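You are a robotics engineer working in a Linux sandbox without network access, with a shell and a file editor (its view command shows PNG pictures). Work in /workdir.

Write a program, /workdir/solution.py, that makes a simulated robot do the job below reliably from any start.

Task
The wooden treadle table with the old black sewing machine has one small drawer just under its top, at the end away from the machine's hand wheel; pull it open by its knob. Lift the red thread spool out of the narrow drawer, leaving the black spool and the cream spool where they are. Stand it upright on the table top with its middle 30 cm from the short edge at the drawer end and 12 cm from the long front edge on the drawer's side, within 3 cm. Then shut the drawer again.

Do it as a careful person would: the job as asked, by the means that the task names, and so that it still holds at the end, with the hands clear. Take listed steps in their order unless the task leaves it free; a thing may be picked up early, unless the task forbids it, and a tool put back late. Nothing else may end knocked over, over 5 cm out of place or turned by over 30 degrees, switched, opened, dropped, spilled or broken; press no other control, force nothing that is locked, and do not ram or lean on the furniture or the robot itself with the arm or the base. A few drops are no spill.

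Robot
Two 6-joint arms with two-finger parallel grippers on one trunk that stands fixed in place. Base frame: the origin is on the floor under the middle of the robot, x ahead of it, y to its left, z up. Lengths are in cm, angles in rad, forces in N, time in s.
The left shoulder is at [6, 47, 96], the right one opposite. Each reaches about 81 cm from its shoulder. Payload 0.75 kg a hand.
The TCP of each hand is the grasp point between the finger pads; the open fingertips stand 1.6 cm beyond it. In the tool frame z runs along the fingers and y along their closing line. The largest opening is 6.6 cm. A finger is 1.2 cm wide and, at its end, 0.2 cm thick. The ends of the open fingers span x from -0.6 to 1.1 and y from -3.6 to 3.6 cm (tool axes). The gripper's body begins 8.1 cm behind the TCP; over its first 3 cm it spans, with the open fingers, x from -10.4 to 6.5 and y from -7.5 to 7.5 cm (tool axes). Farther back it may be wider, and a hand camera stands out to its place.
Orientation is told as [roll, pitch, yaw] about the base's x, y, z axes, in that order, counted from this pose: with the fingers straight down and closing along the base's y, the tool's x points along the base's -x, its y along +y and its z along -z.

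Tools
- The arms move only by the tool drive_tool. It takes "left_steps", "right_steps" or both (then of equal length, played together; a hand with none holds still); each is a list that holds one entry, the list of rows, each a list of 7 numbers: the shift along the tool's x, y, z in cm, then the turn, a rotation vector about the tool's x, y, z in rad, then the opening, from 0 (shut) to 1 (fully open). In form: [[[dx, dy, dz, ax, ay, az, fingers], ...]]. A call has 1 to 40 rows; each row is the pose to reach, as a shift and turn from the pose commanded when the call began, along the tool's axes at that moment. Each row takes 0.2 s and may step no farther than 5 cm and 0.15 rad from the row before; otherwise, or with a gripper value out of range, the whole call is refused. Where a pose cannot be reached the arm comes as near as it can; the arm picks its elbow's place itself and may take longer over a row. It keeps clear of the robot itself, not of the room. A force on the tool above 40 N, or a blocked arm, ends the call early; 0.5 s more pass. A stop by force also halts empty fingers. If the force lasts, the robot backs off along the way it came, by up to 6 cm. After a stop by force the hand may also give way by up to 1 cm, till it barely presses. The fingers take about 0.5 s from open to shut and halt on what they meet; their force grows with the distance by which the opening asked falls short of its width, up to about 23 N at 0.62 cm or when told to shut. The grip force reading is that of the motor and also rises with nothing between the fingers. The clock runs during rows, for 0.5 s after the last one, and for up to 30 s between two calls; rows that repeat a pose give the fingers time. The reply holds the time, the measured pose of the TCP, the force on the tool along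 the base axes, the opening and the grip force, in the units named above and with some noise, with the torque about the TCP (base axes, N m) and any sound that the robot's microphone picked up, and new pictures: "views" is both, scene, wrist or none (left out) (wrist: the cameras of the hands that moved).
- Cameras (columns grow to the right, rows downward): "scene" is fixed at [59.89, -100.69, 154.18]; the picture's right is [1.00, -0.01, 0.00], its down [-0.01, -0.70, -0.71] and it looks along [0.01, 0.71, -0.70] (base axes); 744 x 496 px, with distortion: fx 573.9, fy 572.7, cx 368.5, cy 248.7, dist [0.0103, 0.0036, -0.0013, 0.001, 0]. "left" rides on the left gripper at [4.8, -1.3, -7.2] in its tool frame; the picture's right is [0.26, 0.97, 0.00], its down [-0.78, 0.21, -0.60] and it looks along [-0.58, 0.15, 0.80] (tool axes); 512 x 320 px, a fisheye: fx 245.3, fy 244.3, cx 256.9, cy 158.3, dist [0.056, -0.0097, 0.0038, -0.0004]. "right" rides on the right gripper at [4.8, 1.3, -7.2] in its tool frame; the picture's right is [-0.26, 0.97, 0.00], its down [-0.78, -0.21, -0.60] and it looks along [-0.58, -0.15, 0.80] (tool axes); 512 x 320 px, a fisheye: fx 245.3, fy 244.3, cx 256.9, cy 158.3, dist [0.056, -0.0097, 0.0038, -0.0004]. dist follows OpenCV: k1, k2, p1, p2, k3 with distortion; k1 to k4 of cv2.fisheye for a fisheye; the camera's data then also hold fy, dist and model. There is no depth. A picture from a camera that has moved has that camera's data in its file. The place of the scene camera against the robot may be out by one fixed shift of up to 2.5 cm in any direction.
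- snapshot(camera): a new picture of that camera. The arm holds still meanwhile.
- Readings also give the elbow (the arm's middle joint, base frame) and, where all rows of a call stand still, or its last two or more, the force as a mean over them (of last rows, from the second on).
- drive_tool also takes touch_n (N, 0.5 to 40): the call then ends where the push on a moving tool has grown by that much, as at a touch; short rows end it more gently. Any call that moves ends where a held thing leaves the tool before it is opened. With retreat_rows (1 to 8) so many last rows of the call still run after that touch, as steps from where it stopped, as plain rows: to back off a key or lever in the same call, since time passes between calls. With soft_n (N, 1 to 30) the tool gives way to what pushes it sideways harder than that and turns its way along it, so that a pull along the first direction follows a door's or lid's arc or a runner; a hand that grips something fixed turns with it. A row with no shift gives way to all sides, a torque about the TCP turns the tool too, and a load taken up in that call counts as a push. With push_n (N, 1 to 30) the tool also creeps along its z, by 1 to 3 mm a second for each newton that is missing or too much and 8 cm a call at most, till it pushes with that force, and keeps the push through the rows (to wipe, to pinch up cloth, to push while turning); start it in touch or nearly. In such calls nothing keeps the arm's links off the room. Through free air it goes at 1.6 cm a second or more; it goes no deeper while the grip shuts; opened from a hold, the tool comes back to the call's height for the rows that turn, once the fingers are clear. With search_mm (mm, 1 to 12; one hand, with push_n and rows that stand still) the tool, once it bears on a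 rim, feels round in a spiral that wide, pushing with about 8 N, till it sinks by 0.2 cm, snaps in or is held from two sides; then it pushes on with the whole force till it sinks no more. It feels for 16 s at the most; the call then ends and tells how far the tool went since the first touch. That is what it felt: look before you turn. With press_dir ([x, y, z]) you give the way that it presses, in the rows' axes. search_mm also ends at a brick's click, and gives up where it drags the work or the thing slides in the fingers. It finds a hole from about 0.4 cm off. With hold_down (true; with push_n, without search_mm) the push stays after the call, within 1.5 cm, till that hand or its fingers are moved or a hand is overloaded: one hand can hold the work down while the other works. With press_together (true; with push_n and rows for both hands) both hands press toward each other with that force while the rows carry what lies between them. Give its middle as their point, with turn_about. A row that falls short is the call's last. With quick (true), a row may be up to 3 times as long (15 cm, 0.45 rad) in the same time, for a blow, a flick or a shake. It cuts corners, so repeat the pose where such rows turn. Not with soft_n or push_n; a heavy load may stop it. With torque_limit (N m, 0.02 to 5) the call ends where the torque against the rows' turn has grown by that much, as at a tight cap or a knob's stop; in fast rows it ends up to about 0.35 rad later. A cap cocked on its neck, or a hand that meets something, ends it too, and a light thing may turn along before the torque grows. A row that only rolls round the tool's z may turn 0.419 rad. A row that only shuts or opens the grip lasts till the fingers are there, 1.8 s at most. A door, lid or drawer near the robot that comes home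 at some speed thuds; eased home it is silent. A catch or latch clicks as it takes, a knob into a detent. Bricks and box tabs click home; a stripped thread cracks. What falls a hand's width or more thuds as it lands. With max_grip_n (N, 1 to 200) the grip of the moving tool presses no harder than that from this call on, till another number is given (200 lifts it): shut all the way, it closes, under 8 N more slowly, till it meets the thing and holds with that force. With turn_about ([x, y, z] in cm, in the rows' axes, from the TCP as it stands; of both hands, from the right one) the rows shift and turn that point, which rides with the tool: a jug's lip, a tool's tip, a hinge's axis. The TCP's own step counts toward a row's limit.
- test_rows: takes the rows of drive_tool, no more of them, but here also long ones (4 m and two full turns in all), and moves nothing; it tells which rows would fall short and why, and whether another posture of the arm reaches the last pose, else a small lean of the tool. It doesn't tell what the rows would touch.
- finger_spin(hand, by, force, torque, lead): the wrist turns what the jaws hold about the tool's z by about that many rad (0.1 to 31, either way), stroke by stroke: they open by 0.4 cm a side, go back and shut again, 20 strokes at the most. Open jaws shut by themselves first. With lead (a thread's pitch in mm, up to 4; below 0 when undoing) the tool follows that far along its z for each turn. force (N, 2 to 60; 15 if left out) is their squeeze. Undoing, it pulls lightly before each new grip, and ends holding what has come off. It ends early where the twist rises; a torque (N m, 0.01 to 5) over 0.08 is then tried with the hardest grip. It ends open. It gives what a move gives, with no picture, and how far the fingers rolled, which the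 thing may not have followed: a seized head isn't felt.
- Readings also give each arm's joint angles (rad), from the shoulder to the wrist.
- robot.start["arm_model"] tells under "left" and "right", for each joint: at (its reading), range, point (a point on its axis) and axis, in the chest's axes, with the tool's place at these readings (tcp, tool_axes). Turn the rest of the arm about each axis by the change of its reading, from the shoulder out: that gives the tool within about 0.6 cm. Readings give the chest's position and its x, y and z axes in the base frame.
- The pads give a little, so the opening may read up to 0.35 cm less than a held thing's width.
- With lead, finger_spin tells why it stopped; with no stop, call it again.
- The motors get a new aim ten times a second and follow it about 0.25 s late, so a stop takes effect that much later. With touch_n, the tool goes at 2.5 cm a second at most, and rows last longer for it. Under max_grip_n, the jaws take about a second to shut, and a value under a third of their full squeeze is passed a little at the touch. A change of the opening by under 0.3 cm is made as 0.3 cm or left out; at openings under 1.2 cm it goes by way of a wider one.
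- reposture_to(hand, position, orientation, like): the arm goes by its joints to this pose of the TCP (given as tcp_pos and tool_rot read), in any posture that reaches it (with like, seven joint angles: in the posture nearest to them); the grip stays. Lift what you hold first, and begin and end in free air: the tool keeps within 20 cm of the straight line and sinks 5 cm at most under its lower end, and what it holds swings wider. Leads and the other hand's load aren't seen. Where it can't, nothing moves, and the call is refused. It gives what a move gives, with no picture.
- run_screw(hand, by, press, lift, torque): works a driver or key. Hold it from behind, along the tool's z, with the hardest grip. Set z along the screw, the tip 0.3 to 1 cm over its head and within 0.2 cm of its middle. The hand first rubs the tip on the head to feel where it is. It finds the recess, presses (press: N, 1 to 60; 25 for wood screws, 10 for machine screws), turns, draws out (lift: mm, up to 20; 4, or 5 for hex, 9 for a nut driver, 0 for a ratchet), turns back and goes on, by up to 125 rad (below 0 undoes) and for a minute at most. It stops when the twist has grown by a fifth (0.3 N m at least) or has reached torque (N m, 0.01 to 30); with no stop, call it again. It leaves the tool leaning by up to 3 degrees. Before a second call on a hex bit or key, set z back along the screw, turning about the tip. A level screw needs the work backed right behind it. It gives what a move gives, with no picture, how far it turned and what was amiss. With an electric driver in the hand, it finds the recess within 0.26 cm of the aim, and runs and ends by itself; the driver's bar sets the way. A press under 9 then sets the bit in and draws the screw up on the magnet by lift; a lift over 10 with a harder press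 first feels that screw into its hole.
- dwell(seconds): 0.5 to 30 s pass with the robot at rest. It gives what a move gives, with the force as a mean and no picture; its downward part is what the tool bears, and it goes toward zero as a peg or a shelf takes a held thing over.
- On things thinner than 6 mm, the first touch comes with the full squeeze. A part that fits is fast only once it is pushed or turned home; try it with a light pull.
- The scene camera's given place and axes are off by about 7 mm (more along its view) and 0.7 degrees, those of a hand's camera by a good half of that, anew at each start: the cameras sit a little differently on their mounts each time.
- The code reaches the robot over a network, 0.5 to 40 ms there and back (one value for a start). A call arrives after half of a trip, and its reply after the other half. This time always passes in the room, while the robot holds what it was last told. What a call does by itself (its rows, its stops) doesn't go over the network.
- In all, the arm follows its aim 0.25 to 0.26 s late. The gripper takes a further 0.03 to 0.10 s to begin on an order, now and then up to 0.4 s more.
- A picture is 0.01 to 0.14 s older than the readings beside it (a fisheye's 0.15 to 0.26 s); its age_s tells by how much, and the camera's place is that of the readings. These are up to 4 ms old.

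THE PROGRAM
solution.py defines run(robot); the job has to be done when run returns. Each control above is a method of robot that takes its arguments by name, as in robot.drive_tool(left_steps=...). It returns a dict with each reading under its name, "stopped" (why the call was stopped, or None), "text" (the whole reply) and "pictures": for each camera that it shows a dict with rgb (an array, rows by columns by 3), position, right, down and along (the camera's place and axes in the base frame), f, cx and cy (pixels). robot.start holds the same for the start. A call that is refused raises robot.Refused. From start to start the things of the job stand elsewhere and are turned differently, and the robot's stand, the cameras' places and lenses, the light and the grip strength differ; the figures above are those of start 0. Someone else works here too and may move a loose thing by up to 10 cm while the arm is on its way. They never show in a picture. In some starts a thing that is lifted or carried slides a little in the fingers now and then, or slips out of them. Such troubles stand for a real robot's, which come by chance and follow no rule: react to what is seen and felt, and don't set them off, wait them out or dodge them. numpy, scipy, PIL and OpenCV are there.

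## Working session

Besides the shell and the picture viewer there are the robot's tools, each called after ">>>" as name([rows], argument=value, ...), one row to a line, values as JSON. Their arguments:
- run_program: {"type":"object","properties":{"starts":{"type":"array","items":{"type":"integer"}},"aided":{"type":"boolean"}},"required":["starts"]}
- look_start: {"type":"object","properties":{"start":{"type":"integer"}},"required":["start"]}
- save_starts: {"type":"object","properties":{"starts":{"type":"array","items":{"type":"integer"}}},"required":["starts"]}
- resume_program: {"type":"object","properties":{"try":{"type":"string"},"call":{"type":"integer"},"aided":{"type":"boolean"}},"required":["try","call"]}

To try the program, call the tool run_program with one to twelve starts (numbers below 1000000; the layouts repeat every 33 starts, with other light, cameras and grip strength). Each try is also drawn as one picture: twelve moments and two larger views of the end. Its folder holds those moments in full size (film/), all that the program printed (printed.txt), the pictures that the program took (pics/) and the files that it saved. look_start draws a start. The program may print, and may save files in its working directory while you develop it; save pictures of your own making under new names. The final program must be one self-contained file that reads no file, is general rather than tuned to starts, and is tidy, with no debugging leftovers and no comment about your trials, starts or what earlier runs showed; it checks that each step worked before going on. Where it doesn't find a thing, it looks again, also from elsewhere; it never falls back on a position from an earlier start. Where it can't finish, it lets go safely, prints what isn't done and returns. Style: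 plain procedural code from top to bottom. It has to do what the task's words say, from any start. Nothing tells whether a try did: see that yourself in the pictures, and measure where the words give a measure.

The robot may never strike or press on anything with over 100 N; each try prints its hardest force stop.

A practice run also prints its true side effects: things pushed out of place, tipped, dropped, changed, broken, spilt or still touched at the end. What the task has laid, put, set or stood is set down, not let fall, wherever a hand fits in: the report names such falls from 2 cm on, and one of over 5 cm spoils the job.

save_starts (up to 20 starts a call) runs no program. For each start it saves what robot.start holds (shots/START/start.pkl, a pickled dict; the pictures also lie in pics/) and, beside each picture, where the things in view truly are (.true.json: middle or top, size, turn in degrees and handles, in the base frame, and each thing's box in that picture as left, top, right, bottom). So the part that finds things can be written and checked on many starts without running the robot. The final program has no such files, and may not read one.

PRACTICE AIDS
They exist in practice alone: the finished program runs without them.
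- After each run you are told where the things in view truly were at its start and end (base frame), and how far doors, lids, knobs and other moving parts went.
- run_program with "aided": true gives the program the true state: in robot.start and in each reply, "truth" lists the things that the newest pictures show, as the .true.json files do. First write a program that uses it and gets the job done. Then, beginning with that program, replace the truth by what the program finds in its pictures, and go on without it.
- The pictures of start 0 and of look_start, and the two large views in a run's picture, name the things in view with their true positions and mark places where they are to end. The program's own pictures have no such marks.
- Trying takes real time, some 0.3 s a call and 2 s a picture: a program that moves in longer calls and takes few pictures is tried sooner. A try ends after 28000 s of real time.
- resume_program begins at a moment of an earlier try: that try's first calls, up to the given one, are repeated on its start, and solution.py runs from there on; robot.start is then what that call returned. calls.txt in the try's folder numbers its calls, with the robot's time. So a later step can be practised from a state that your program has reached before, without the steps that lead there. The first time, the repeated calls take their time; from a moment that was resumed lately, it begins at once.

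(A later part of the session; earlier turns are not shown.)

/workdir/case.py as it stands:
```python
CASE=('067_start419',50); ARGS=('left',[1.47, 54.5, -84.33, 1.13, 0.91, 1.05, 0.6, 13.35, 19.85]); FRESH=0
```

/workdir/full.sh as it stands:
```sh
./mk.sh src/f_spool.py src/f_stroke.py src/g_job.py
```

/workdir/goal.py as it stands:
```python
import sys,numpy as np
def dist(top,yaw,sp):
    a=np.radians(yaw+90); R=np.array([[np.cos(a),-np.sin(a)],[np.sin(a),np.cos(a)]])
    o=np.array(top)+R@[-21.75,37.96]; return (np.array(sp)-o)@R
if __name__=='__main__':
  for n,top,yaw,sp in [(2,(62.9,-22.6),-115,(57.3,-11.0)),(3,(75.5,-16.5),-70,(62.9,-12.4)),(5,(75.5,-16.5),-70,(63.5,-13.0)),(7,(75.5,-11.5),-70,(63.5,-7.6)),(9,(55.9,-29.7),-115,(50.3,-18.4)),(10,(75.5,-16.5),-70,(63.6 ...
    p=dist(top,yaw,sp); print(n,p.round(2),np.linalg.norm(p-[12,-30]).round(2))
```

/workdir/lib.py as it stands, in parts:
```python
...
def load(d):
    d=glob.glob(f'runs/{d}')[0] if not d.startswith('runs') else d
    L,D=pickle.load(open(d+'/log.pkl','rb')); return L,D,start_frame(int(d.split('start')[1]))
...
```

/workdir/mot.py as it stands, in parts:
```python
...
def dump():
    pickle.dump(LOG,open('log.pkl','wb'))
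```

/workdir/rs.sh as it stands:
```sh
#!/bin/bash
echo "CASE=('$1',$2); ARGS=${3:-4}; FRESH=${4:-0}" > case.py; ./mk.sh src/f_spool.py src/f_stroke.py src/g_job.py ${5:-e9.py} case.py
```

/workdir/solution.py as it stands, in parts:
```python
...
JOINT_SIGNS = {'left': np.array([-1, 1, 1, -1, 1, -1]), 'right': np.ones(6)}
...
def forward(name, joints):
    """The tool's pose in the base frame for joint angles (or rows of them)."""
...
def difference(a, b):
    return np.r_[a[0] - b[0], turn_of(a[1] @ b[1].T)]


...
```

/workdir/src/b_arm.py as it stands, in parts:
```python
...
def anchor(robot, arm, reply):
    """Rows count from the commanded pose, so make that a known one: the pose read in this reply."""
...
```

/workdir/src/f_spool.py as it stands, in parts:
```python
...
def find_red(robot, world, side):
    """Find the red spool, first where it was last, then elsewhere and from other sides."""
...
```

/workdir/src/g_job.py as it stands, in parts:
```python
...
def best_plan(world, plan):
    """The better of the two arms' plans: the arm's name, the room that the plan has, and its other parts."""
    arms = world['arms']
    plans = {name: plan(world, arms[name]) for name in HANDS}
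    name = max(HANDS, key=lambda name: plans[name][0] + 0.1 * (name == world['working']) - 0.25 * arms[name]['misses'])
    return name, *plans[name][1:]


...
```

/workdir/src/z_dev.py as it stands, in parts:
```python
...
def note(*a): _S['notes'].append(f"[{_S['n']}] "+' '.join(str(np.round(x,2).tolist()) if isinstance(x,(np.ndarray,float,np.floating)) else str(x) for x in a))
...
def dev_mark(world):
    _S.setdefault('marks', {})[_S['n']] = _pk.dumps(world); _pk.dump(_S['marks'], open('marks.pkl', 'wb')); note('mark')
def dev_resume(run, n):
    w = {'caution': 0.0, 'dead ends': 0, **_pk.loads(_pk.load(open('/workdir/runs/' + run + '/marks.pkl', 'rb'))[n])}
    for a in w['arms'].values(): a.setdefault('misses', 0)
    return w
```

```bash
cd /workdir && grep -n "slid\|slide plan\|knob\|STOPPED" runs/071_start601/notes.txt | cut -c1-200 | head -70
```

```text
2:[2] slide plan left 5.0
9:[7] slide plan left 5.04
13:[15] at knob [-0.19, 0.15, -0.3, 0.01, 0.0, 0.0]
14:[16] knob 2.13 [-0.18, -0.11, -0.1, 0.0, 0.0, -0.01]
15:[17]   slid 0.8 0.27 2.13 [18.4, -20.7, -14.0] 
16:[18]   slid 4.3 3.45 2.13 [17.8, -21.8, -12.6] 
17:[19]   slid 4.6 3.82 2.13 [14.6, -16.1, -11.3] 
18:[20]   slid 4.9 4.09 2.13 [16.4, -17.5, -12.8] 
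19:[21]   slid 5.2 4.34 2.13 [14.6, -13.8, -11.5] 
20:[22]   slid 5.5 4.84 2.13 [4.1, 7.5, 5.2] 
22:[27] slide plan left 18.58
23:[27] slide plan left 18.58
26:[31] at knob [0.06, 0.02, 0.02, 0.0, 0.0, 0.0]
27:[32] knob 2.11 [0.02, -0.06, -0.05, -0.0, 0.0, -0.0]
28:[33]   slid 0.8 0.04 2.11 [20.1, -22.0, -12.7] 
29:[34]   slid 13.24 11.93 2.11 [13.6, -13.7, -11.8] 
30:[35]   slid 13.54 12.26 2.11 [1.1, 17.3, 5.6] 
31:[36]   slid 13.84 12.46 2.11 [9.6, -4.5, -6.9] 
32:[37]   slid 14.14 12.66 2.11 [9.5, -3.8, -7.1] 
33:[38]   slid 14.44 12.93 2.11 [-1.6, 25.7, 8.3] 
34:[39]   slid 14.74 13.39 2.08 [0.2, 22.1, 5.6] 
36:[44] slide plan right 22.5
43:[49] slide plan right 22.5
46:[53] at knob [-0.05, 0.06, 0.01, 0.0, -0.0, 0.0]
47:[54] knob 2.13 [0.01, 0.13, 0.05, 0.0, 0.0, 0.0]
48:[55]   slid 0.8 0.38 2.13 [11.2, 14.3, -18.2] 
49:[56]   slid 3.66 3.21 2.13 [11.0, 13.0, -18.7] 
50:[57]   slid 3.96 3.61 2.13 [8.6, 12.3, -21.1] 
51:[58]   slid 4.26 3.66 2.13 [8.0, 13.1, -19.3] 
52:[59]   slid 4.56 4.07 2.13 [10.3, 11.5, -19.2] 
53:[60]   slid 4.86 4.37 2.13 [10.5, 13.2, -19.3] 
54:[61]   slid 5.16 4.37 2.13 [13.1, 20.1, -24.6] 
116:[114] slide plan right 12.52
117:[114] slide plan right 12.52
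120:[118] at knob [0.05, 0.01, -0.02, 0.0, 0.0, -0.01]
121:[119] knob 2.13 [-0.03, 0.09, -0.08, -0.0, 0.0, -0.0]
122:[120]   slid 0.8 0.48 2.13 [-10.1, -16.0, 16.6] 
123:[121]   slid 9.14 8.77 2.13 [-12.6, -16.1, 15.9] 
124:[122]   slid 9.44 8.98 2.13 [-10.4, -15.6, 15.2] 
125:[123]   slid 9.74 9.24 2.13 [-11.7, -16.4, 16.3] 
126:[124]   slid 10.04 9.72 2.13 [-12.1, -15.4, 17.0] 
127:[125]   slid 10.34 10.11 2.13 [-9.9, -14.8, 16.6] 
129:[130] slide plan left 2.79
136:[135] slide plan left 2.77
139:[139] at knob [-0.04, -0.01, -0.0, 0.0, -0.0, -0.01]
140:[140] knob 2.08 [0.05, -0.09, -0.05, 0.0, -0.0, -0.01]
141:[141]   slid 0.8 -0.03 2.05 [-15.0, 17.5, 12.8] 
142:[142]   slid 9.32 8.16 2.0 [-17.6, 15.2, 8.6] 
143:[143]   slid 9.62 8.56 1.98 [-16.8, 14.7, 10.1] 
144:[144]   slid 9.92 8.9 1.95 [-18.3, 18.0, 10.4] 
145:[145]   slid 10.22 9.27 1.95 [-17.5, 16.1, 9.3] 
146:[146]   slid 10.52 9.52 1.95 [-17.0, 14.4, 9.7] 
148:[151] slide plan left 0.0
149:[151] slide plan left 0.0
152:[155] at knob [0.03, -0.0, 0.01, 0.0, -0.0, 0.0]
153:[156] knob 2.13 [0.06, -0.09, 0.05, 0.0, -0.0, -0.0]
154:[157]   slid 0.8 0.25 2.13 [-13.2, 12.1, 10.9] 
155:[158]   slid 2.43 2.0 2.13 [-18.9, 20.4, 14.9] 
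156:[159]   slid 2.73 2.26 2.13 [-13.0, 9.5, 10.9] 
157:[160]   slid 3.03 2.55 2.13 [-18.0, 18.1, 12.8] 
158:[161]   slid 3.33 2.69 2.13 [-18.4, 18.0, 12.1] 
159:[162]   slid 3.63 3.05 2.13 [-17.0, 17.6, 12.9] 
160:[163]   slid 3.93 3.14 2.13 [-20.3, 17.6, 14.2] 
```

```bash
cd /workdir && grep "standing\|coax choice\|STOPPED\|force\|mark\|pinched\|slide plan" runs/071_start610/notes.txt | cut -c1-220 | head -90
```

```text
[2] slide plan right 7.5
[7] slide plan right 10.05
[23] slide plan right 22.5
[23] slide plan right 22.5
[51] standing [-1.14, -8.48, 75.82, -3.9] [-13.12, -8.48, 46.67, -0.99] [4.98, -8.86, 37.53, 28.54]
[51] mark
[51] coax choice right -0.06 0.47 [10.44, 54.5, 97.0, 1.16, 0.58, 0.74, 0.64, 15.69, 5.56]
[82] standing [-1.15, -8.45, 75.36, -5.7] [-13.13, -8.45, 45.42, -0.7] [4.51, -8.46, 35.2, 25.62]
[82] mark
[82] coax choice right 0.06 0.36 [9.63, 62.6, 72.95, 1.25, 0.63, 0.61, 0.59, 26.69, 2.79]
[112] standing [-1.27, -8.55, 70.92, -6.3] [-13.14, -8.45, 46.3, -0.74] [4.48, -8.46, 41.78, 24.97]
[112] mark
[112] coax choice right 0.02 0.47 [9.89, 63.39, 71.2, 1.25, 0.7, 0.6, 0.6, 17.26, 6.06]
[143] standing [-1.62, -8.42, 63.23, -5.85] [-13.11, -8.45, 46.21, -0.75] [4.6, -8.32, 33.24, 30.18]
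[143] mark
[143] coax choice right 0.0 1.2 [18.17, 56.32, 96.94, 1.21, 1.1, 1.18, 0.64, 23.57, -10.72]
[175] standing [-1.62, -8.48, 65.08, -5.1] [-13.14, -8.45, 45.75, -1.04] [3.64, -8.4, 38.41, 21.21]
[175] mark
[175] coax choice right 0.17 -0.1 [11.43, 60.14, 76.25, 1.12, 0.62, 0.6, 0.6, 27.47, 11.4]
[183] standing [-1.62, -8.48, 74.67, -5.4] [-13.2, -8.49, 47.18, -0.57] [3.8, -8.39, 28.48, 23.57]
[183] mark
[183] coax choice right 0.14 0.21 [11.82, 60.04, 76.4, 1.15, 0.61, 0.6, 0.6, 14.11, -10.84]
[212] standing [-1.77, -8.45, 69.68, -5.7] [-13.14, -8.48, 45.76, -1.05] [3.16, -8.42, 33.53, 17.81]
[212] mark
[212] coax choice right -0.11 9.13 [9.26, 62.0, -90.0, 0.31, 0.05, 20.35, 27.93, 8.0]
[241] standing [-1.74, -8.45, 70.4, -4.95] [-13.11, -8.45, 47.98, -0.92] [2.05, -9.39, 29.13, 15.03]
[241] mark
[241] coax choice right 0.09 6.71 [17.12, 62.0, -90.0, 0.75, 0.13, 20.36, 26.79, 5.52]
[268] standing [-1.37, -12.14, 117.56, 41.43] [-1.9, -8.42, 68.81, -5.25] [-13.11, -8.45, 50.54, -0.71]
[268] mark
[268] coax choice right 0.77 4.95 [-0.15, 49.66, -90.0, 0.94, 0.6, 26.39, 0.12, 5.99]
[291] standing [-6.43, -12.27, 75.64, 24.69] [-1.89, -8.42, 73.99, -5.4] [-13.1, -8.42, 47.6, -1.05]
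[291] mark
[307] pinched 2.98
[319] TRAVEL STOPPED stopped in row 4 (right hand): the force on the tool passed its limit at 40 N (the readings are from after the stop); the commanded pose is now the measured one
[323] mark
[331] standing [-1.89, -8.45, 71.28, -4.95] [-13.16, -8.45, 48.29, -1.2]
[331] slide plan right 10.03
[331] slide plan right 10.03
[348] slide plan right 0.0
[348] slide plan right 0.0
[361]   slid 10.71 10.34 1.88 [-1.4, -1.6, 0.7] stopped in row 4 (right hand): the force on the tool passed 
[370] mark
```

```bash
cd /workdir && python3 - <<'EOF'
import pickle,numpy as np
np.set_printoptions(linewidth=200,suppress=True)
for run in ('071_start601','071_start610','071_start606'):
    log,data=pickle.load(open(f'runs/{run}/log.pkl','rb'))
    notes=open(f'runs/{run}/notes.txt').read().split('\n')
    for i,(n,k,r) in enumerate(log):
        if r.get('stopped'):
            h='left' if 'left_steps' in k else 'right'
            prev=[x for x in notes if x and x.startswith('[') and x.split(']')[0][1:].isdigit() and int(x.split(']')[0][1:])<i][-1]
            print(run,i,h,len(k.get(h+'_steps',[[]])[0]),r['stopped'][:70],r[h+'_ft_force'],np.round(r[h+'_joint angles'],2),'|',prev[:70])
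EOF
```

```text
071_start610 69 right 12 stopped in row 3 (right hand): the force on the tool passed its limit  [-8.5, -7.2, 3.0] [ 0.9   1.08  0.    1.17 -1.57  0.32 -2.77] | [68]   feel [6.42, -12.18, -1.67] [-0.13, 0.04, 0.11] [-24.3, -23.8, 2
071_start610 162 right 10 stopped in row 4 (right hand): the force on the tool passed its limit  [-0.8, -1.4, 1.3] [ 0.86  1.08  0.    1.19 -2.05  0.21 -2.37] | [161]   feel [6.57, -11.52, -1.69] [0.05, -0.09, 0.14] [-14.2, -10.7, 
071_start610 318 right 7 stopped in row 2 (right hand): the force on the tool passed its limit  [-28.2, -16.3, 1.3] [0.54 1.16 0.   0.53 0.   1.06 0.11] | [315]   feel [11.97, -29.86, 3.78] [0.07, -0.14, 0.48] [-7.9, -4.0, -4
071_start610 319 right 25 stopped in row 4 (right hand): the force on the tool passed its limit  [-29.8, -18.3, 1.8] [0.54 1.12 0.   0.61 0.   1.03 0.11] | [318] path right [-1.08, -21.58, 10.4] lack 0.0
071_start610 361 right 4 stopped in row 4 (right hand): the force on the tool passed its limit  [-1.4, -1.6, 0.7] [ 0.99  1.11  0.    1.18 -0.96  0.5   1.47] | [360]   slid 10.41 10.1 2.06 [-18.1, -23.1, 14.9] 
071_start606 261 right 9 stopped in row 9 (right hand): the force on the tool passed its limit  [-1.3, -4.8, 5.2] [ 0.73  0.84  0.    2.23  2.31  1.2  -1.74] | [260] look right x [0.06, 0.06, 0.09, 0.27, 0.02, -0.13, 0.0] share 0.
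071_start606 266 right 11 stopped in row 6 (right hand): the force on the tool passed its limit  [1.8, -0.2, -0.9] [ 0.74  0.85  0.    2.22  2.34  1.16 -1.73] | [264] look right x [0.04, -0.0, 0.01, 0.11, 0.03, -0.13, -0.0] share 0
071_start606 267 right 10 stopped in row 4 (right hand): the force on the tool passed its limit  [4.1, 5.3, -3.3] [ 0.74  0.85  0.    2.21  2.36  1.16 -1.73] | [264] look right x [0.04, -0.0, 0.01, 0.11, 0.03, -0.13, -0.0] share 0
071_start606 270 right 7 stopped in row 7 (right hand): the force on the tool passed its limit  [-2.6, -3.1, 5.4] [ 0.74  0.81  0.    2.24  2.3   1.19 -1.71] | [268] knob 0.0 [4.87, -4.54, 6.27, 0.07, -0.12, -0.08]
071_start606 311 right 3 stopped in row 3 (right hand): the force on the tool passed its limit  [10.4, 12.7, -14.1] [ 1.04  1.1   0.    1.36 -1.92  0.41  2.49] | [310]   slid 1.1 0.86 2.12 [-19.6, -22.8, 19.2] 
```

```bash
cd /workdir && python3 -c "
from goal import dist
print(dist((75.5,-16.5),-70,(49.4,4.7)))"; sed -n 1,200p runs/070_start610/calls.txt | awk '{printf "%s:%s:%s ", $1,$2,substr($4,1,1)}'; echo; cat e9.py; cat s27.py; grep -h "coax plan" runs/071_start610/notes.txt | head -12 | cut -c1-220
```

```text
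[ 4.47484964 -9.1117907 ]
1:0.8:r 2:1.6:r 3:6.3:d 4:9.4:d 5:9.4:s 6:12.3:d 7:12.3:s 8:16.0:d 9:16.0:s 10:17.1:d 11:17.1:s 12:18.8:d 13:19.9:d 14:21.2:d 15:22.6:d 16:25.5:d 17:26.9:d 18:28.2:d 19:29.6:d 20:30.9:d 21:31.9:d 22:33.2:d 23:34.8:d 24:36.1:d 25:36.1:s 26:45.4:d 27:47.2:d 28:47.2:s 29:49.0:d 30:50.2:d 31:51.5:d 32:52.9:d 33:56.4:d 34:57.8:d 35:59.1:d 36:60.5:d 37:61.8:d 38:63.2:d 39:64.5:d 40:65.9:d 41:66.8:d 42:68.2:d 43:69.7:d 44:71.1:d 45:71.1:s 46:81.1:d 47:82.2:d 48:82.2:s 49:86.2:d 50:86.3:s 51:89.6:d 52:89.7:s 53:95.7:d 54:95.7:s 55:129.7:d 56:133.6:d 57:133.6:s 58:135.5:d 59:135.6:s 60:137.1:d 61:138.2:d 62:139.3:d 63:140.5:d 64:141.7:d 65:142.8:d 66:143.9:d 67:145.1:d 68:146.2:d 69:147.6:d 70:148.7:d 71:149.9:d 72:151.8:d 73:153.2:d 74:154.5:d 75:155.9:d 76:159.2:d 77:167.9:d 78:173.0:d 79:173.1:s 80:177.1:d 81:177.1:s 82:180.3:d 83:180.3:s 84:186.3:d 85:186.3:s 86:215.7:d 87:215.8:s 88:219.2:d 89:219.2:s 90:222.6:d 91:222.6:s 92:225.4:d 93:225.4:s 94:255.4:d 95:255.4:s 96:259.4:d 97:259.4:s 98:262.6:d 99:262.6:s 100:268.6:d 101:268.7:s 102:297.9:d 103:297.9:s 104:301.3:d 105:301.4:s 106:304.8:d 107:304.8:s 108:307.6:d 109:307.6:s 110:337.4:d 111:337.5:s 112:341.5:d 113:341.5:s 114:344.7:d 115:344.7:s 116:350.7:d 117:350.7:s 118:379.8:d 119:379.8:s 120:383.2:d 121:383.2:s 122:386.6:d 123:386.7:s 124:389.4:d 125:389.5:s 126:414.3:d 127:419.1:d 
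def run(robot):
    world = dev_resume(*CASE); world['dead ends'] = 2
    if FRESH: find_red(robot, world, 1)
    for _ in range(ARGS):
        name, leeway, gain, kind, row = best_plan(world, plan_stroke); note('coax choice', name, leeway, gain, row)
        stroke(robot, world, use_arm(robot, world, name), kind, row)
        find_red(robot, world, 1); dev_mark(world)
        if world['red'][0][0] < 0 or not upright(world['red'][1]): break
import pickle,numpy as np,sys,re
import solution as S, old_sol as O
from s24 import parts
from multiprocessing import Pool
np.set_printoptions(precision=2,suppress=True,linewidth=190)
def job(a):
    run,m=a; w=pickle.loads(pickle.load(open(f'runs/{run}/marks.pkl','rb'))[m]); w.setdefault('dead ends',0)
    name=re.search(r'^\[%d\] coax choice (\w+)'%m,open(f'runs/{run}/notes.txt').read(),re.M)[1]; arm=w['arms'][name]
    out=[f"{run} {m} {name} red {w['red'][0]} others {[o[0][:2] for o in w['others']]}"]
    for M in (O,S):
        v,lee,gain,kind,row=M.plan_stroke(w,arm)
        axes,stops,press,end,worth=kind(w['red'],row[None]); A,B,C=parts(w,arm,axes,stops,press)
        out.append(f"  v {v:.2f} lee {lee:.2f} gain {gain:.2f} worth {worth[0]:.2f} {row}\n      furn {A.min():.2f} others {np.minimum(B,1)}")
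    return '\n'.join(out)
if __name__=='__main__':
  for l in Pool(2).map(job,[('062_start320',50),('062_start320',71),('053_start155',48),('062_start313',64),('062_start313',126),('062_start313',219),('061_start305',48),('053_start160',51),('061_start301',50),('061_start309',70),('061_start310',52),('062_start314',70)]): print(l)
[51] coax plan left 8 -8.48 room -1.65 ease 0.08 worth -0.72 end [-2.58, 0.09] [-5.93, 62.0, -90.0, 0.3, 0.05, 5.98, 23.76, 7.95]
[51] coax plan left 8 -7.01 room -1.65 ease 0.46 worth -0.61 end [2.67, 1.81] [-7.06, 62.0, 90.0, 0.31, 0.05, 15.74, 24.23, 2.42]
[51] coax plan left 9 -2.17 room -0.03 ease 0.41 worth -1.49 end [4.37, 2.97] [-6.53, 53.8, -92.95, 0.95, 0.13, 0.61, 0.79, 17.87, 1.67]
[51] coax plan left 9 -1.35 room -0.14 ease 0.41 worth -0.32 end [4.31, 2.97] [-8.97, 52.76, 85.12, 1.14, 0.37, 0.67, 0.74, 20.57, -3.02]
[51] coax plan right 8 -6.54 room -1.65 ease 0.41 worth -0.57 end [-1.94, -1.47] [6.61, 62.0, -90.0, 0.31, 0.05, 17.59, 23.39, 7.98]
[51] coax plan right 8 -6.56 room -1.65 ease 0.47 worth -0.61 end [-1.71, -1.49] [5.41, 62.0, 90.0, 0.31, 0.05, 17.73, 25.53, 7.8]
[51] coax plan right 9 -0.75 room -0.11 ease 0.79 worth -0.03 end [3.88, 2.97] [12.11, 63.52, -109.96, 1.27, 1.13, 1.09, 0.52, 13.44, 5.63]
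[51] coax plan right 9 -0.51 room -0.06 ease 1.29 worth -0.0 end [4.24, 2.97] [10.44, 54.5, 97.0, 1.16, 0.58, 0.74, 0.64, 15.69, 5.56]
[82] coax plan left 8 -5.15 room -1.13 ease 0.42 worth -0.61 end [2.53, 2.07] [-3.47, 62.0, -90.0, 0.38, 0.05, 16.92, 26.74, 2.09]
[82] coax plan left 8 -5.21 room -1.13 ease 0.42 worth -0.56 end [2.56, 2.26] [-4.94, 62.0, 90.0, 0.35, 0.05, 16.29, 23.32, 1.99]
[82] coax plan left 9 -1.76 room 0.01 ease 0.41 worth -1.29 end [3.84, 2.97] [-5.24, 52.35, -93.86, 0.89, 0.16, 0.6, 0.66, 25.94, -14.77]
[82] coax plan left 9 -0.9 room 0.04 ease 0.43 worth -0.47 end [3.85, 2.97] [-7.68, 52.62, 85.9, 0.98, 0.33, 0.6, 0.63, 27.41, 1.84]
```

```bash
cd /workdir && for d in runs/0[4-7]*_start*; do n=${d##*start}; if [ $((n % 33)) -eq 16 ] && [ -f $d/notes.txt ] && grep -q "\[2\] slide plan" $d/notes.txt; then echo "== $d"; grep "standing\|coax choice" $d/notes.txt | head -6 | cut -c1-150; fi; done
```

```text
== runs/041_start49
[50] standing [-1.2, -8.45, 74.35, -3.9] [-13.12, -8.45, 46.75, -1.05] [4.95, -8.81, 35.85, 28.84]
[50] coax choice right -0.1 0.74 [11.84, 63.65, -110.0, 1.28, 1.34, 0.98, 0.53, 18.99, 5.44]
[76] standing [-1.18, -8.45, 68.46, -6.15] [-13.12, -8.48, 45.59, -1.05] [4.91, -8.77, 39.73, 28.47]
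[76] coax choice right -0.05 0.39 [10.89, 54.9, 96.11, 1.1, 0.46, 0.6, 0.69, 23.5, -5.74]
[112] standing [-1.33, -8.45, 67.76, -6.15] [-13.16, -8.48, 46.07, -0.99] [4.69, -8.4, 40.69, 28.52]
[112] coax choice right 0.01 0.65 [10.19, 54.78, 97.19, 1.07, 0.49, 0.64, 0.8, 28.51, -8.1]
== runs/043_start82
[65] standing [-1.15, -8.45, 61.29, -6.3] [-13.14, -8.48, 44.85, -1.05] [5.3, -8.98, 23.97, 29.79]
[65] coax choice right -0.19 0.95 [12.02, 61.38, -108.47, 1.37, 1.32, 1.29, 0.62, 12.88, 0.97]
[91] standing [-1.16, -8.48, 65.33, -6.0] [-13.18, -8.48, 44.83, -1.05] [4.88, -8.8, 35.4, 28.08]
[91] coax choice right -0.05 0.38 [12.52, 58.09, 105.29, 1.08, 0.44, 0.61, 0.66, 26.04, -2.52]
[127] standing [-1.76, -8.48, 69.68, -5.85] [-13.19, -8.48, 43.93, -1.05] [4.34, -8.39, 36.6, 28.8]
[127] coax choice right 0.01 0.74 [10.82, 62.45, 73.57, 1.27, 0.74, 0.74, 0.59, 24.17, -7.77]
== runs/052_start247
[47] standing [-0.75, -8.45, 76.3, -5.4] [-12.8, -8.45, 45.21, -1.35] [5.29, -8.83, 32.05, 26.19]
[47] coax choice right -0.12 0.55 [11.57, 63.38, -110.0, 1.3, 1.29, 1.14, 0.56, 12.91, 4.79]
[71] standing [-0.66, -8.45, 78.59, -5.85] [-12.72, -8.45, 46.9, -1.05] [5.65, -8.99, 27.39, 27.58]
[71] coax choice right -0.22 0.44 [11.64, 55.91, 98.33, 1.24, 0.61, 0.76, 0.62, 23.29, 9.14]
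[79] standing [-0.68, -8.45, 83.03, -5.15] [-12.81, -8.49, 48.22, -0.75] [5.42, -8.84, 33.47, 26.95]
[79] coax choice right -0.14 0.72 [11.4, 62.9, -109.75, 1.35, 1.29, 1.22, 0.61, 13.19, 9.55]
== runs/062_start313
[64] standing [-1.11, -8.48, 73.14, -4.05] [-13.07, -8.48, 47.69, -1.05] [4.78, -8.86, 20.37, 18.59]
[64] coax choice right -0.0 0.38 [10.61, 54.84, 98.19, 1.11, 0.49, 0.65, 0.68, 22.83, 2.43]
[95] standing [-1.33, -8.45, 69.09, -5.25] [-13.08, -8.45, 44.58, -1.05] [4.6, -8.42, 29.68, 19.22]
[95] coax choice right 0.05 0.7 [9.49, 63.66, 71.34, 1.25, 0.7, 0.7, 0.64, 11.19, -8.18]
[126] standing [-1.8, -8.76, 76.83, -5.1] [-13.11, -8.45, 46.81, -1.2] [4.47, -8.46, 36.69, 22.97]
[126] coax choice right -0.03 0.61 [11.25, 63.41, 70.08, 1.25, 0.64, 0.63, 0.64, 24.95, -4.66]
== runs/067_start346
[49] standing [-1.11, -8.42, 74.89, -5.7] [-13.13, -8.4, 44.84, -1.04] [5.03, -8.86, 36.1, 28.96]
[49] coax choice right -0.08 0.73 [11.91, 63.46, -110.0, 1.27, 1.0, 0.95, 0.59, 12.03, -7.41]
[79] standing [-1.63, -8.42, 74.41, -5.7] [-13.12, -8.39, 45.89, -1.05] [5.29, -8.75, 35.68, 33.82]
[79] coax choice right -0.03 0.4 [11.65, 56.17, 96.13, 1.06, 0.46, 0.6, 0.6, 12.49, 7.7]
[111] standing [-1.84, -8.4, 71.28, -5.7] [-13.13, -8.42, 44.13, -1.05] [4.51, -8.39, 46.07, 30.02]
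[111] coax choice right 0.07 0.66 [10.44, 62.97, 72.85, 1.25, 0.63, 0.64, 0.6, 19.09, 3.62]
== runs/067_start379
[68] standing [-1.1, -8.45, 76.95, -5.1] [-13.1, -8.4, 44.27, -1.35] [4.91, -8.75, 38.01, 27.43]
[68] coax choice right -0.04 0.53 [10.2, 54.39, 96.6, 1.15, 0.57, 0.73, 0.73, 23.17, 10.96]
[99] standing [-1.6, -8.43, 74.76, -5.4] [-13.15, -8.48, 45.66, -1.05] [4.64, -8.32, 35.89, 30.0]
[99] coax choice right 0.07 0.64 [10.27, 63.23, 72.36, 1.25, 0.6, 0.6, 0.63, 16.54, -2.62]
[130] standing [-2.04, -8.56, 75.45, -5.1] [-13.11, -8.4, 45.54, -1.05] [4.58, -8.33, 45.15, 31.67]
[130] coax choice right -0.03 1.1 [11.38, 63.27, 72.54, 1.33, 1.07, 1.06, 0.66, 20.72, -9.33]
== runs/069_start445
[65] standing [-1.16, -8.48, 64.0, -6.0] [4.82, -8.77, 47.33, 28.3] [-13.11, -8.48, 47.57, -1.05]
[65] coax choice right -0.01 0.43 [11.08, 56.77, 103.39, 1.1, 0.47, 0.65, 0.65, 21.79, 15.84]
[96] standing [-1.25, -8.68, 70.88, -6.15] [-13.11, -8.45, 42.87, -1.5] [4.46, -8.42, 36.31, 26.69]
[96] coax choice right 0.1 0.26 [11.7, 54.22, 96.17, 1.01, 0.51, 0.6, 0.67, 8.16, -9.71]
[126] standing [-1.79, -8.45, 63.27, -5.55] [-13.16, -8.48, 43.13, -1.05] [3.84, -8.43, 36.31, 22.01]
[126] coax choice right 0.09 0.47 [12.95, 60.12, 75.65, 1.18, 0.63, 0.62, 0.61, 19.03, -7.28]
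== runs/069_start478
[65] standing [-1.1, -8.43, 67.81, -4.8] [-13.16, -8.45, 45.42, -1.05] [5.0, -9.02, 29.78, 30.53]
[65] coax choice right -0.06 0.4 [10.88, 54.96, 97.1, 1.13, 0.61, 0.76, 0.79, 17.74, -11.2]
[96] standing [-1.49, -8.42, 65.14, -5.7] [-13.15, -8.45, 46.36, -1.05] [4.46, -8.41, 36.37, 27.1]
[96] coax choice right 0.06 0.76 [9.91, 63.11, 72.49, 1.25, 0.77, 0.77, 0.62, 16.89, -3.41]
[127] standing [-1.81, -8.8, 72.45, -5.4] [-13.15, -8.42, 45.23, -1.2] [4.5, -8.34, 36.62, 28.86]
[127] coax choice right 0.05 0.79 [9.71, 54.84, 98.18, 1.05, 0.58, 0.75, 0.61, 13.47, 12.31]
== runs/071_start610
[51] standing [-1.14, -8.48, 75.82, -3.9] [-13.12, -8.48, 46.67, -0.99] [4.98, -8.86, 37.53, 28.54]
[51] coax choice right -0.06 0.47 [10.44, 54.5, 97.0, 1.16, 0.58, 0.74, 0.64, 15.69, 5.56]
[82] standing [-1.15, -8.45, 75.36, -5.7] [-13.13, -8.45, 45.42, -0.7] [4.51, -8.46, 35.2, 25.62]
[82] coax choice right 0.06 0.36 [9.63, 62.6, 72.95, 1.25, 0.63, 0.61, 0.59, 26.69, 2.79]
[112] standing [-1.27, -8.55, 70.92, -6.3] [-13.14, -8.45, 46.3, -0.74] [4.48, -8.46, 41.78, 24.97]
[112] coax choice right 0.02 0.47 [9.89, 63.39, 71.2, 1.25, 0.7, 0.6, 0.6, 17.26, 6.06]
```

```bash
cd /workdir && ls runs/070_start610/pics/*.png | xargs -n1 basename | tr '\n' ' '; cat mp.py; cat e12.py
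```

```text
000_left.png 000_right.png 000_scene.png 006_right.png 009_right.png 011_right.png 013_right.png 031_right.png 035_right.png 056_right.png 060_right.png 063_right.png 065_right.png 068_right.png 072_right.png 074_right.png 098_right.png 101_right.png 103_right.png 105_right.png 108_right.png 110_right.png 112_right.png 114_right.png 117_right.png 119_right.png 121_right.png 123_right.png 126_right.png 128_right.png 130_right.png 132_right.png 135_right.png 137_right.png 139_right.png 141_right.png 144_right.png 146_right.png 148_right.png 150_right.png import sys,glob,cv2,numpy as np
run,lo,hi=sys.argv[1],int(sys.argv[2]),int(sys.argv[3]); cols=int(sys.argv[4]) if len(sys.argv)>4 else 4
fs=[f for f in sorted(glob.glob(f'runs/{run}/pics/*.png')) if lo<=int(f.split('/')[-1].split('_')[0])<=hi and 'scene' not in f]
W=1600//cols; ims=[]
for f in fs[:24]:
    im=cv2.imread(f); im=cv2.resize((255*(im/255.)**.7).astype('u1'),(W,W*5//8),interpolation=cv2.INTER_AREA); cv2.putText(im,f.split('/')[-1][:-4],(4,16),0,.55,(0,255,0),2); ims.append(im)
while len(ims)%cols: ims.append(ims[0]*0)
cv2.imwrite('z.png',np.vstack([np.hstack(ims[i:i+cols]) for i in range(0,len(ims),cols)])); print(len(fs))
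def run(robot):
    world = dev_resume(*CASE)
    name, row = ARGS
    arm = use_arm(robot, world, name); row = np.array(row, float)
    kind = partial(roll_stroke, walls(world)[1], np.array([-1.0, 0, 0]))
    axes, stops, press, end, worth = kind(world['red'], row[None]); note('room', *stroke_room(world, arm, axes, stops, press))
    stroke(robot, world, arm, kind, row)
    find_red(robot, world, 1); dev_mark(world)
```

```bash
cd /workdir && python3 mp.py 070_start610 56 114 4
```

```text
15
```

View /workdir/z.png

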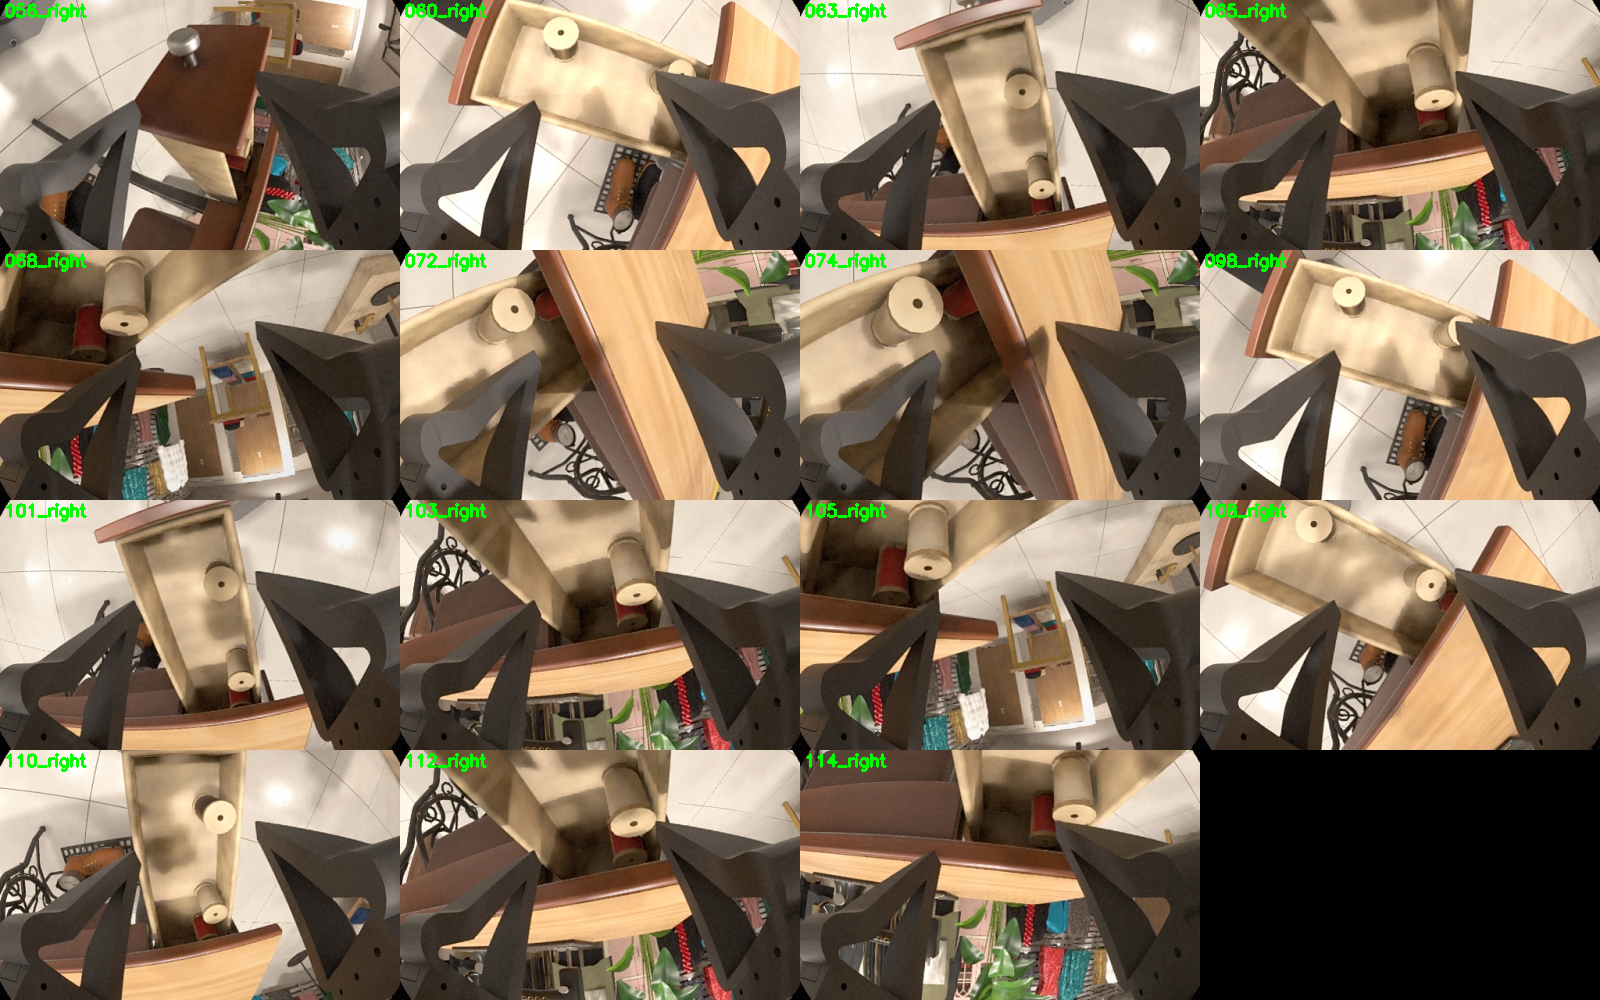

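```bash
cd /workdir && cat > e13.py <<'EOF'
def run(robot):
    world = dev_resume(*CASE)
    for arm in world['arms'].values():
        anchor(robot, arm, robot.dwell(seconds=0.5))
    for side in (1, -1):
        find_red(robot, world, side); dev_mark(world)
        name, leeway, gain, kind, row = best_plan(world, plan_stroke); note('coax choice', name, leeway, gain, row)
EOF
./rs.sh 071_start610 82 0 0 e13.py
```

```text
(no output)
```

>>> resume_program(try="070_start610", call=85)

```text
start 610: the program ran to its end; ended at 245 s after 20 calls; force stops 1, the hardest at 40 N; side effects: none; picture: runs/072_start610/film.png
truly, at the start (base frame, cm): treadle table drawer middle [59.1, 5.9, 68.4], slid to 0.0 (shut 0.0, open 22.5); treadle table top top [75.5, -16.5, 76.0], turned -70.0 degrees
truly, at the end (base frame, cm): treadle table drawer middle [38.0, -1.8, 68.4], slid to 22.5 (shut 0.0, open 22.5); thread spool middle [49.4, 4.7, 69.2], turned -117.0 degrees; treadle table top top [75.5, -16.5, 76.0], turned -70.0 degrees; thread spool middle [44.0, 3.4, 69.2], turned -90.0 degrees; thread spool middle [32.7, -0.7, 69.2], turned -90.0 degrees
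truly, parts that move: treadle table drawer slides from 0 (shut) to 225 (open) mm: 0 at the start, 0 to 225 on the way, 225 at the end
```

```bash
cd /workdir && grep "standing\|coax\|red in" runs/072_start610/notes.txt | cut -c1-220
```

```text
[12] standing [-1.14, -8.48, 74.7, -3.6] [-13.11, -8.48, 47.44, -1.42] [4.55, -9.09, 42.74, 25.82]
[12] red in drawer [4.55, -9.09, -6.8, 0.0, 0.0, 1.0, 42.74, 25.82] [4.55, -9.09, -6.8, 0.0, 0.0, 1.0, 42.74, 25.82]
[12] coax plan left 8 -5.19 room -1.14 ease 0.32 worth -0.54 end [2.55, 1.95] [-3.07, 62.0, -90.0, 0.3, 0.05, 7.55, 12.75, 2.04]
[12] coax plan left 8 -6.95 room -1.65 ease 0.48 worth -0.36 end [2.88, 2.13] [-7.05, 62.0, 90.0, 0.59, 0.05, 11.63, 12.44, 1.68]
[12] coax plan left 9 -2.32 room 0.01 ease 0.4 worth -1.33 end [3.95, 2.97] [-5.6, 52.71, -92.43, 0.9, 0.13, 0.6, 0.74, 25.55, -4.76]
[12] coax plan left 9 -1.56 room -0.0 ease 0.4 worth -0.48 end [3.95, 2.97] [-8.02, 53.06, 87.37, 1.01, 0.32, 0.6, 0.62, 15.47, -16.04]
[12] coax plan right 8 -4.56 room -1.13 ease 0.41 worth -0.64 end [-2.16, -1.74] [3.66, 62.0, -90.0, 0.3, 0.05, 18.54, 27.3, 7.83]
[12] coax plan right 8 -4.56 room -1.14 ease 0.51 worth -0.65 end [-2.13, -1.67] [2.88, 62.0, 90.0, 0.3, 0.05, 18.7, 27.77, 7.77]
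[12] coax plan right 9 -1.32 room -0.1 ease 1.06 worth -0.01 end [3.95, 2.97] [12.9, 61.72, -108.58, 1.25, 0.94, 0.6, 0.53, 12.6, -7.09]
[12] coax plan right 9 -1.28 room -0.03 ease 0.92 worth -0.27 end [3.95, 2.97] [7.84, 63.25, 70.0, 1.25, 0.64, 0.6, 0.37, 10.32, -3.54]
[12] coax choice right -0.03 0.16 [7.84, 63.25, 70.0, 1.25, 0.64, 0.6, 0.37, 10.32, -3.54]
[20] standing [-1.19, -8.49, 70.42, -6.0] [-13.26, -8.52, 47.59, -0.47] [4.56, -9.15, 45.13, 36.24]
[20] red in drawer [4.56, -9.15, -6.8, 0.0, 0.0, 1.0, 45.13, 36.24] [4.56, -9.15, -6.8, 0.0, 0.0, 1.0, 45.13, 36.24]
[20] coax plan left 8 -9.41 room -2.46 ease 0.63 worth 0.29 end [3.03, 2.07] [-3.71, 54.88, -90.0, 1.05, 0.47, 15.19, 9.82, 1.54]
[20] coax plan left 8 -5.36 room -1.13 ease 0.09 worth -0.43 end [2.64, 1.84] [-3.68, 62.0, 90.0, 0.3, 0.05, 18.68, 15.06, 1.96]
[20] coax plan left 9 -2.5 room 0.0 ease 0.4 worth -1.32 end [3.96, 2.97] [-5.18, 52.47, -94.58, 0.98, 0.16, 0.6, 0.61, 15.94, -15.01]
[20] coax plan left 9 -1.58 room 0.02 ease 0.43 worth -0.5 end [3.96, 2.97] [-7.8, 53.23, 86.0, 0.96, 0.34, 0.6, 0.78, 18.26, 12.01]
[20] coax plan right 8 -4.98 room -1.13 ease 0.29 worth -0.44 end [2.44, 1.53] [3.61, 62.0, -90.0, 0.3, 0.05, 17.97, 14.61, 2.23]
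[20] coax plan right 8 -4.57 room -1.13 ease 0.39 worth -0.65 end [-2.17, -1.7] [2.91, 62.0, 90.0, 0.3, 0.05, 18.29, 27.4, 7.79]
[20] coax plan right 9 -1.14 room 0.01 ease 1.25 worth -0.15 end [3.96, 2.97] [10.39, 53.7, -85.33, 1.08, 0.5, 0.6, 0.6, 6.76, -2.3]
[20] coax plan right 9 -1.08 room 0.01 ease 1.34 worth -0.13 end [3.96, 2.97] [13.76, 58.26, 107.06, 1.06, 0.5, 0.6, 0.6, 13.92, -19.96]
[20] coax choice right 0.01 0.13 [13.76, 58.26, 107.06, 1.06, 0.5, 0.6, 0.6, 13.92, -19.96]
```

```bash
cd /workdir && ./full.sh && cat > s30.py <<'EOF'
import pickle,glob,re,os,numpy as np
import solution as S
np.set_printoptions(linewidth=200,suppress=True,precision=2)
def jac(name,q):
    p=S.forward(name,q)
    return np.array([S.difference(S.forward(name,q+1e-5*e),p)/1e-5 for e in np.eye(6)]).T*np.array([.01]*3+[1]*3)[:,None]
out=[]
for d in sorted(glob.glob('runs/0[4-7]*_start*')):
    if not os.path.exists(d+'/log.pkl') or int(d[5:8])<46: continue
    notes=open(d+'/notes.txt').read()
    if '[2] slide plan' not in notes and 'table' not in notes[:300]: continue
    log,_=pickle.load(open(d+'/log.pkl','rb'))
    slid={int(m[1]):m[0] for m in re.finditer(r'^\[(\d+)\]   slid .*',notes,re.M)}
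    rows=[]; prev={}
    for i,(n,k,r) in enumerate(log):
        for h in S.HANDS:
            if h+'_joint angles' not in r: continue
            q=np.delete(r[h+'_joint angles'],2)*S.JOINT_SIGNS[h]
            if h+'_steps' in k and h in prev:
                F=np.r_[r[h+'_ft_force'],r[h+'_wrist_torque']]
                rows.append(dict(i=i,h=h,q=q,dq=q-prev[h],F=F,tau=jac(h,q).T@F,stop=r['stopped'],slid=i in slid,n=len(k[h+'_steps'][0])))
            prev[h]=q
    out.append((d[5:],rows))
pickle.dump(out,open('fr.pkl','wb'))
for run,rows in out:
    s=[r for r in rows if r['slid']]
    if not s: continue
    mx=max(np.linalg.norm(r['F'][:3]) for r in s); ns=sum(bool(r['stop']) for r in s); goes=open(f'runs/{run}/notes.txt').read().count('at knob')
    if mx>34 or ns or goes>6: print(run,'max %.0f'%mx,'stops',ns,'goes',goes,[(r['i'],r['h'][0],r['q'][[2,4]]) for r in s if r['stop']])
print(len(out))
EOF
timeout 550 python3 s30.py
```

```text
047_start107 max 33 stops 1 goes 4 [(217, 'l', array([1.42, 0.34]))]
052_start110 max 33 stops 1 goes 4 [(117, 'l', array([1.19, 0.27]))]
052_start173 max 38 stops 0 goes 4 []
052_start247 max 30 stops 1 goes 4 [(561, 'r', array([1.2 , 0.49]))]
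052_start267 max 30 stops 1 goes 4 [(113, 'r', array([1.2 , 0.49]))]
053_start107 max 38 stops 0 goes 4 []
053_start132 max 35 stops 0 goes 5 []
053_start133 max 28 stops 1 goes 4 [(195, 'r', array([1.21, 0.47]))]
053_start136 max 37 stops 0 goes 4 []
053_start138 max 35 stops 0 goes 6 []
053_start144 max 38 stops 1 goes 6 [(313, 'r', array([1.36, 0.41]))]
053_start146 max 40 stops 1 goes 4 [(36, 'l', array([2.27, 0.66]))]
053_start149 max 34 stops 0 goes 6 []
053_start151 max 39 stops 0 goes 4 []
053_start160 max 37 stops 0 goes 4 []
053_start162 max 38 stops 0 goes 4 []
061_start301 max 37 stops 0 goes 4 []
061_start302 max 35 stops 0 goes 5 []
061_start303 max 37 stops 0 goes 6 []
061_start304 max 35 stops 0 goes 6 []
061_start308 max 39 stops 0 goes 5 []
061_start309 max 32 stops 1 goes 6 [(290, 'r', array([1.38, 0.41]))]
061_start310 max 37 stops 0 goes 4 []
062_start312 max 38 stops 1 goes 4 [(151, 'l', array([1.19, 0.29]))]
062_start313 max 39 stops 0 goes 5 []
062_start316 max 35 stops 0 goes 5 []
062_start320 max 36 stops 0 goes 4 []
062_start321 max 34 stops 0 goes 3 []
062_start323 max 37 stops 0 goes 4 []
067_start327 max 40 stops 0 goes 4 []
067_start331 max 31 stops 1 goes 6 [(224, 'r', array([1.38, 0.42]))]
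067_start334 max 40 stops 0 goes 4 []
067_start342 max 39 stops 0 goes 6 []
067_start347 max 39 stops 4 goes 8 [(30, 'l', array([1.07, 0.98])), (43, 'l', array([1.09, 0.96])), (84, 'r', array([1.98, 1.  ])), (326, 'l', array([1.24, 0.76]))]
067_start379 max 40 stops 0 goes 5 []
069_start441 max 27 stops 1 goes 6 [(297, 'r', array([1.37, 0.41]))]
069_start445 max 38 stops 1 goes 5 [(304, 'r', array([1.2 , 0.51]))]
069_start452 max 35 stops 0 goes 4 []
069_start459 max 39 stops 0 goes 4 []
069_start466 max 30 stops 1 goes 4 [(365, 'l', array([1.49, 0.42]))]
069_start474 max 34 stops 0 goes 6 []
069_start478 max 35 stops 1 goes 5 [(333, 'r', array([1.17, 0.5 ]))]
069_start485 max 28 stops 1 goes 4 [(248, 'l', array([1.48, 0.44]))]
069_start584 max 36 stops 0 goes 4 []
071_start601 max 34 stops 0 goes 6 []
071_start606 max 36 stops 1 goes 7 [(311, 'r', array([1.36, 0.41]))]
071_start610 max 38 stops 1 goes 4 [(361, 'r', array([1.18, 0.5 ]))]
76
```

```bash
cd /workdir && cat > s31.py <<'EOF'
import pickle,numpy as np
np.set_printoptions(linewidth=200,suppress=True,precision=2)
out=pickle.load(open('fr.pkl','rb'))
allf=[]
for run,rows in out:
    for h in ('left','right'):
        s=[r for r in rows if r['h']==h and not r['slid'] and not r['stop'] and r['n']<12]
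        if len(s)<40: continue
        T=np.array([r['tau'] for r in s]); D=np.array([r['dq'] for r in s])
        f=[];sd=[];off=[]
        for j in range(6):
            a,b=T[D[:,j]>0.004,j],T[D[:,j]<-0.004,j]
            f.append((np.median(a)-np.median(b))/2); off.append((np.median(a)+np.median(b))/2); sd.append(1.48*np.median(abs(np.r_[a-np.median(a),b-np.median(b)])))
        allf.append(f+off+sd)
        if run[:3] in('071','067'): print(run,h[0],np.array(f),np.array(off),np.array(sd))
A=np.array(allf); print(np.nanpercentile(A,[5,50,95],axis=0))
EOF
python3 s31.py 2>/dev/null
```

```text
067_start325 r [ 0.91 -3.16 -2.27  0.01 -2.14  0.01] [-0.18  1.    0.2   0.2  -0.25 -0.01] [0.68 1.05 1.54 0.68 0.49 0.05]
067_start327 l [ 0.51 -2.83 -2.   -0.16 -0.99  0.02] [-0.15  0.99  0.26  0.08  0.09  0.01] [0.57 1.19 0.98 0.4  2.14 0.04]
067_start330 r [ 0.96 -2.91 -1.81 -0.11 -1.4   0.02] [-0.26  0.9   0.42  0.16  0.57 -0.01] [0.7  0.94 1.17 0.68 1.25 0.07]
067_start331 r [ 0.52 -3.15 -1.85 -0.04 -0.91  0.03] [-0.13  0.9   0.03  0.1   0.22 -0.01] [0.46 0.64 1.08 0.52 0.97 0.04]
067_start334 l [ 0.55 -3.17 -1.6   0.08 -1.37  0.07] [ 0.17  0.93  0.32 -0.31  0.05 -0.01] [0.56 0.54 0.46 0.25 0.67 0.04]
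067_start342 r [ 0.32 -3.51 -1.82  0.16 -1.16  0.04] [-0.24  1.09  0.46  0.16  0.14 -0.  ] [0.81 0.63 0.69 0.26 1.22 0.04]
067_start346 r [-0.08 -3.57 -1.2   0.03 -0.84  0.04] [-0.44  0.95  0.55  0.21  0.32 -0.01] [1.09 0.73 0.62 0.25 0.86 0.04]
067_start347 l [ 1.51 -1.2  -2.77 -0.29 -3.24  0.  ] [ 0.38  0.19 -0.01 -0.1  -0.22 -0.02] [1.34 1.08 1.04 0.57 1.36 0.06]
067_start347 r [ 0.58 -2.32 -3.01 -0.07 -1.61  0.03] [-0.33  0.44 -0.03  0.04  0.12  0.  ] [1.15 2.59 2.44 0.43 2.7  0.04]
067_start353 l [ 0.2  -2.59 -1.57  0.08 -1.13  0.03] [ 0.19  0.52  0.13 -0.19  0.05 -0.  ] [0.55 0.66 0.57 0.3  0.42 0.04]
067_start379 r [-0.51 -3.8  -1.24  0.1  -0.81  0.03] [-0.82  1.05  0.42  0.13  0.27 -0.01] [0.96 0.68 0.6  0.19 0.58 0.05]
067_start386 l [ 0.12 -2.53 -1.51  0.09 -1.21  0.03] [ 0.16  0.39  0.25 -0.2  -0.12 -0.01] [0.63 1.09 0.65 0.22 0.4  0.05]
067_start419 l [ 0.34 -2.75 -1.45  0.02 -1.04  0.02] [ 0.23  0.7   0.26 -0.24  0.17  0.01] [0.66 0.67 0.54 0.33 0.57 0.04]
071_start601 r [ 0.18 -1.14 -3.6  -0.23 -1.87  0.02] [ 0.33  0.53 -0.07 -0.17 -0.35 -0.01] [0.91 1.79 1.82 0.44 1.32 0.08]
071_start606 r [-0.25 -3.47 -1.59  0.11 -1.12  0.04] [-0.64  0.81  0.42  0.2   0.09 -0.  ] [0.62 0.63 0.63 0.25 0.46 0.05]
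071_start610 r [ 0.12 -3.85 -1.24  0.08 -0.91  0.03] [-0.2   1.24  0.59  0.17  0.25 -0.03] [0.84 0.74 0.54 0.29 0.87 0.04]
[[-0.27 -3.68 -3.43 -0.29 -2.22  0.   -0.69  0.16 -0.4  -0.31 -0.43 -0.02  0.36  0.55  0.41  0.21  0.39  0.03]
 [ 0.38 -2.73 -1.89 -0.02 -1.16  0.03 -0.02  0.81  0.17 -0.01  0.05 -0.01  0.64  0.78  0.77  0.37  0.96  0.05]
 [ 1.26 -1.17 -1.26  0.12 -0.55  0.05  0.34  1.14  0.57  0.21  0.88  0.01  1.34  2.15  2.46  0.67  2.64  0.08]]
```

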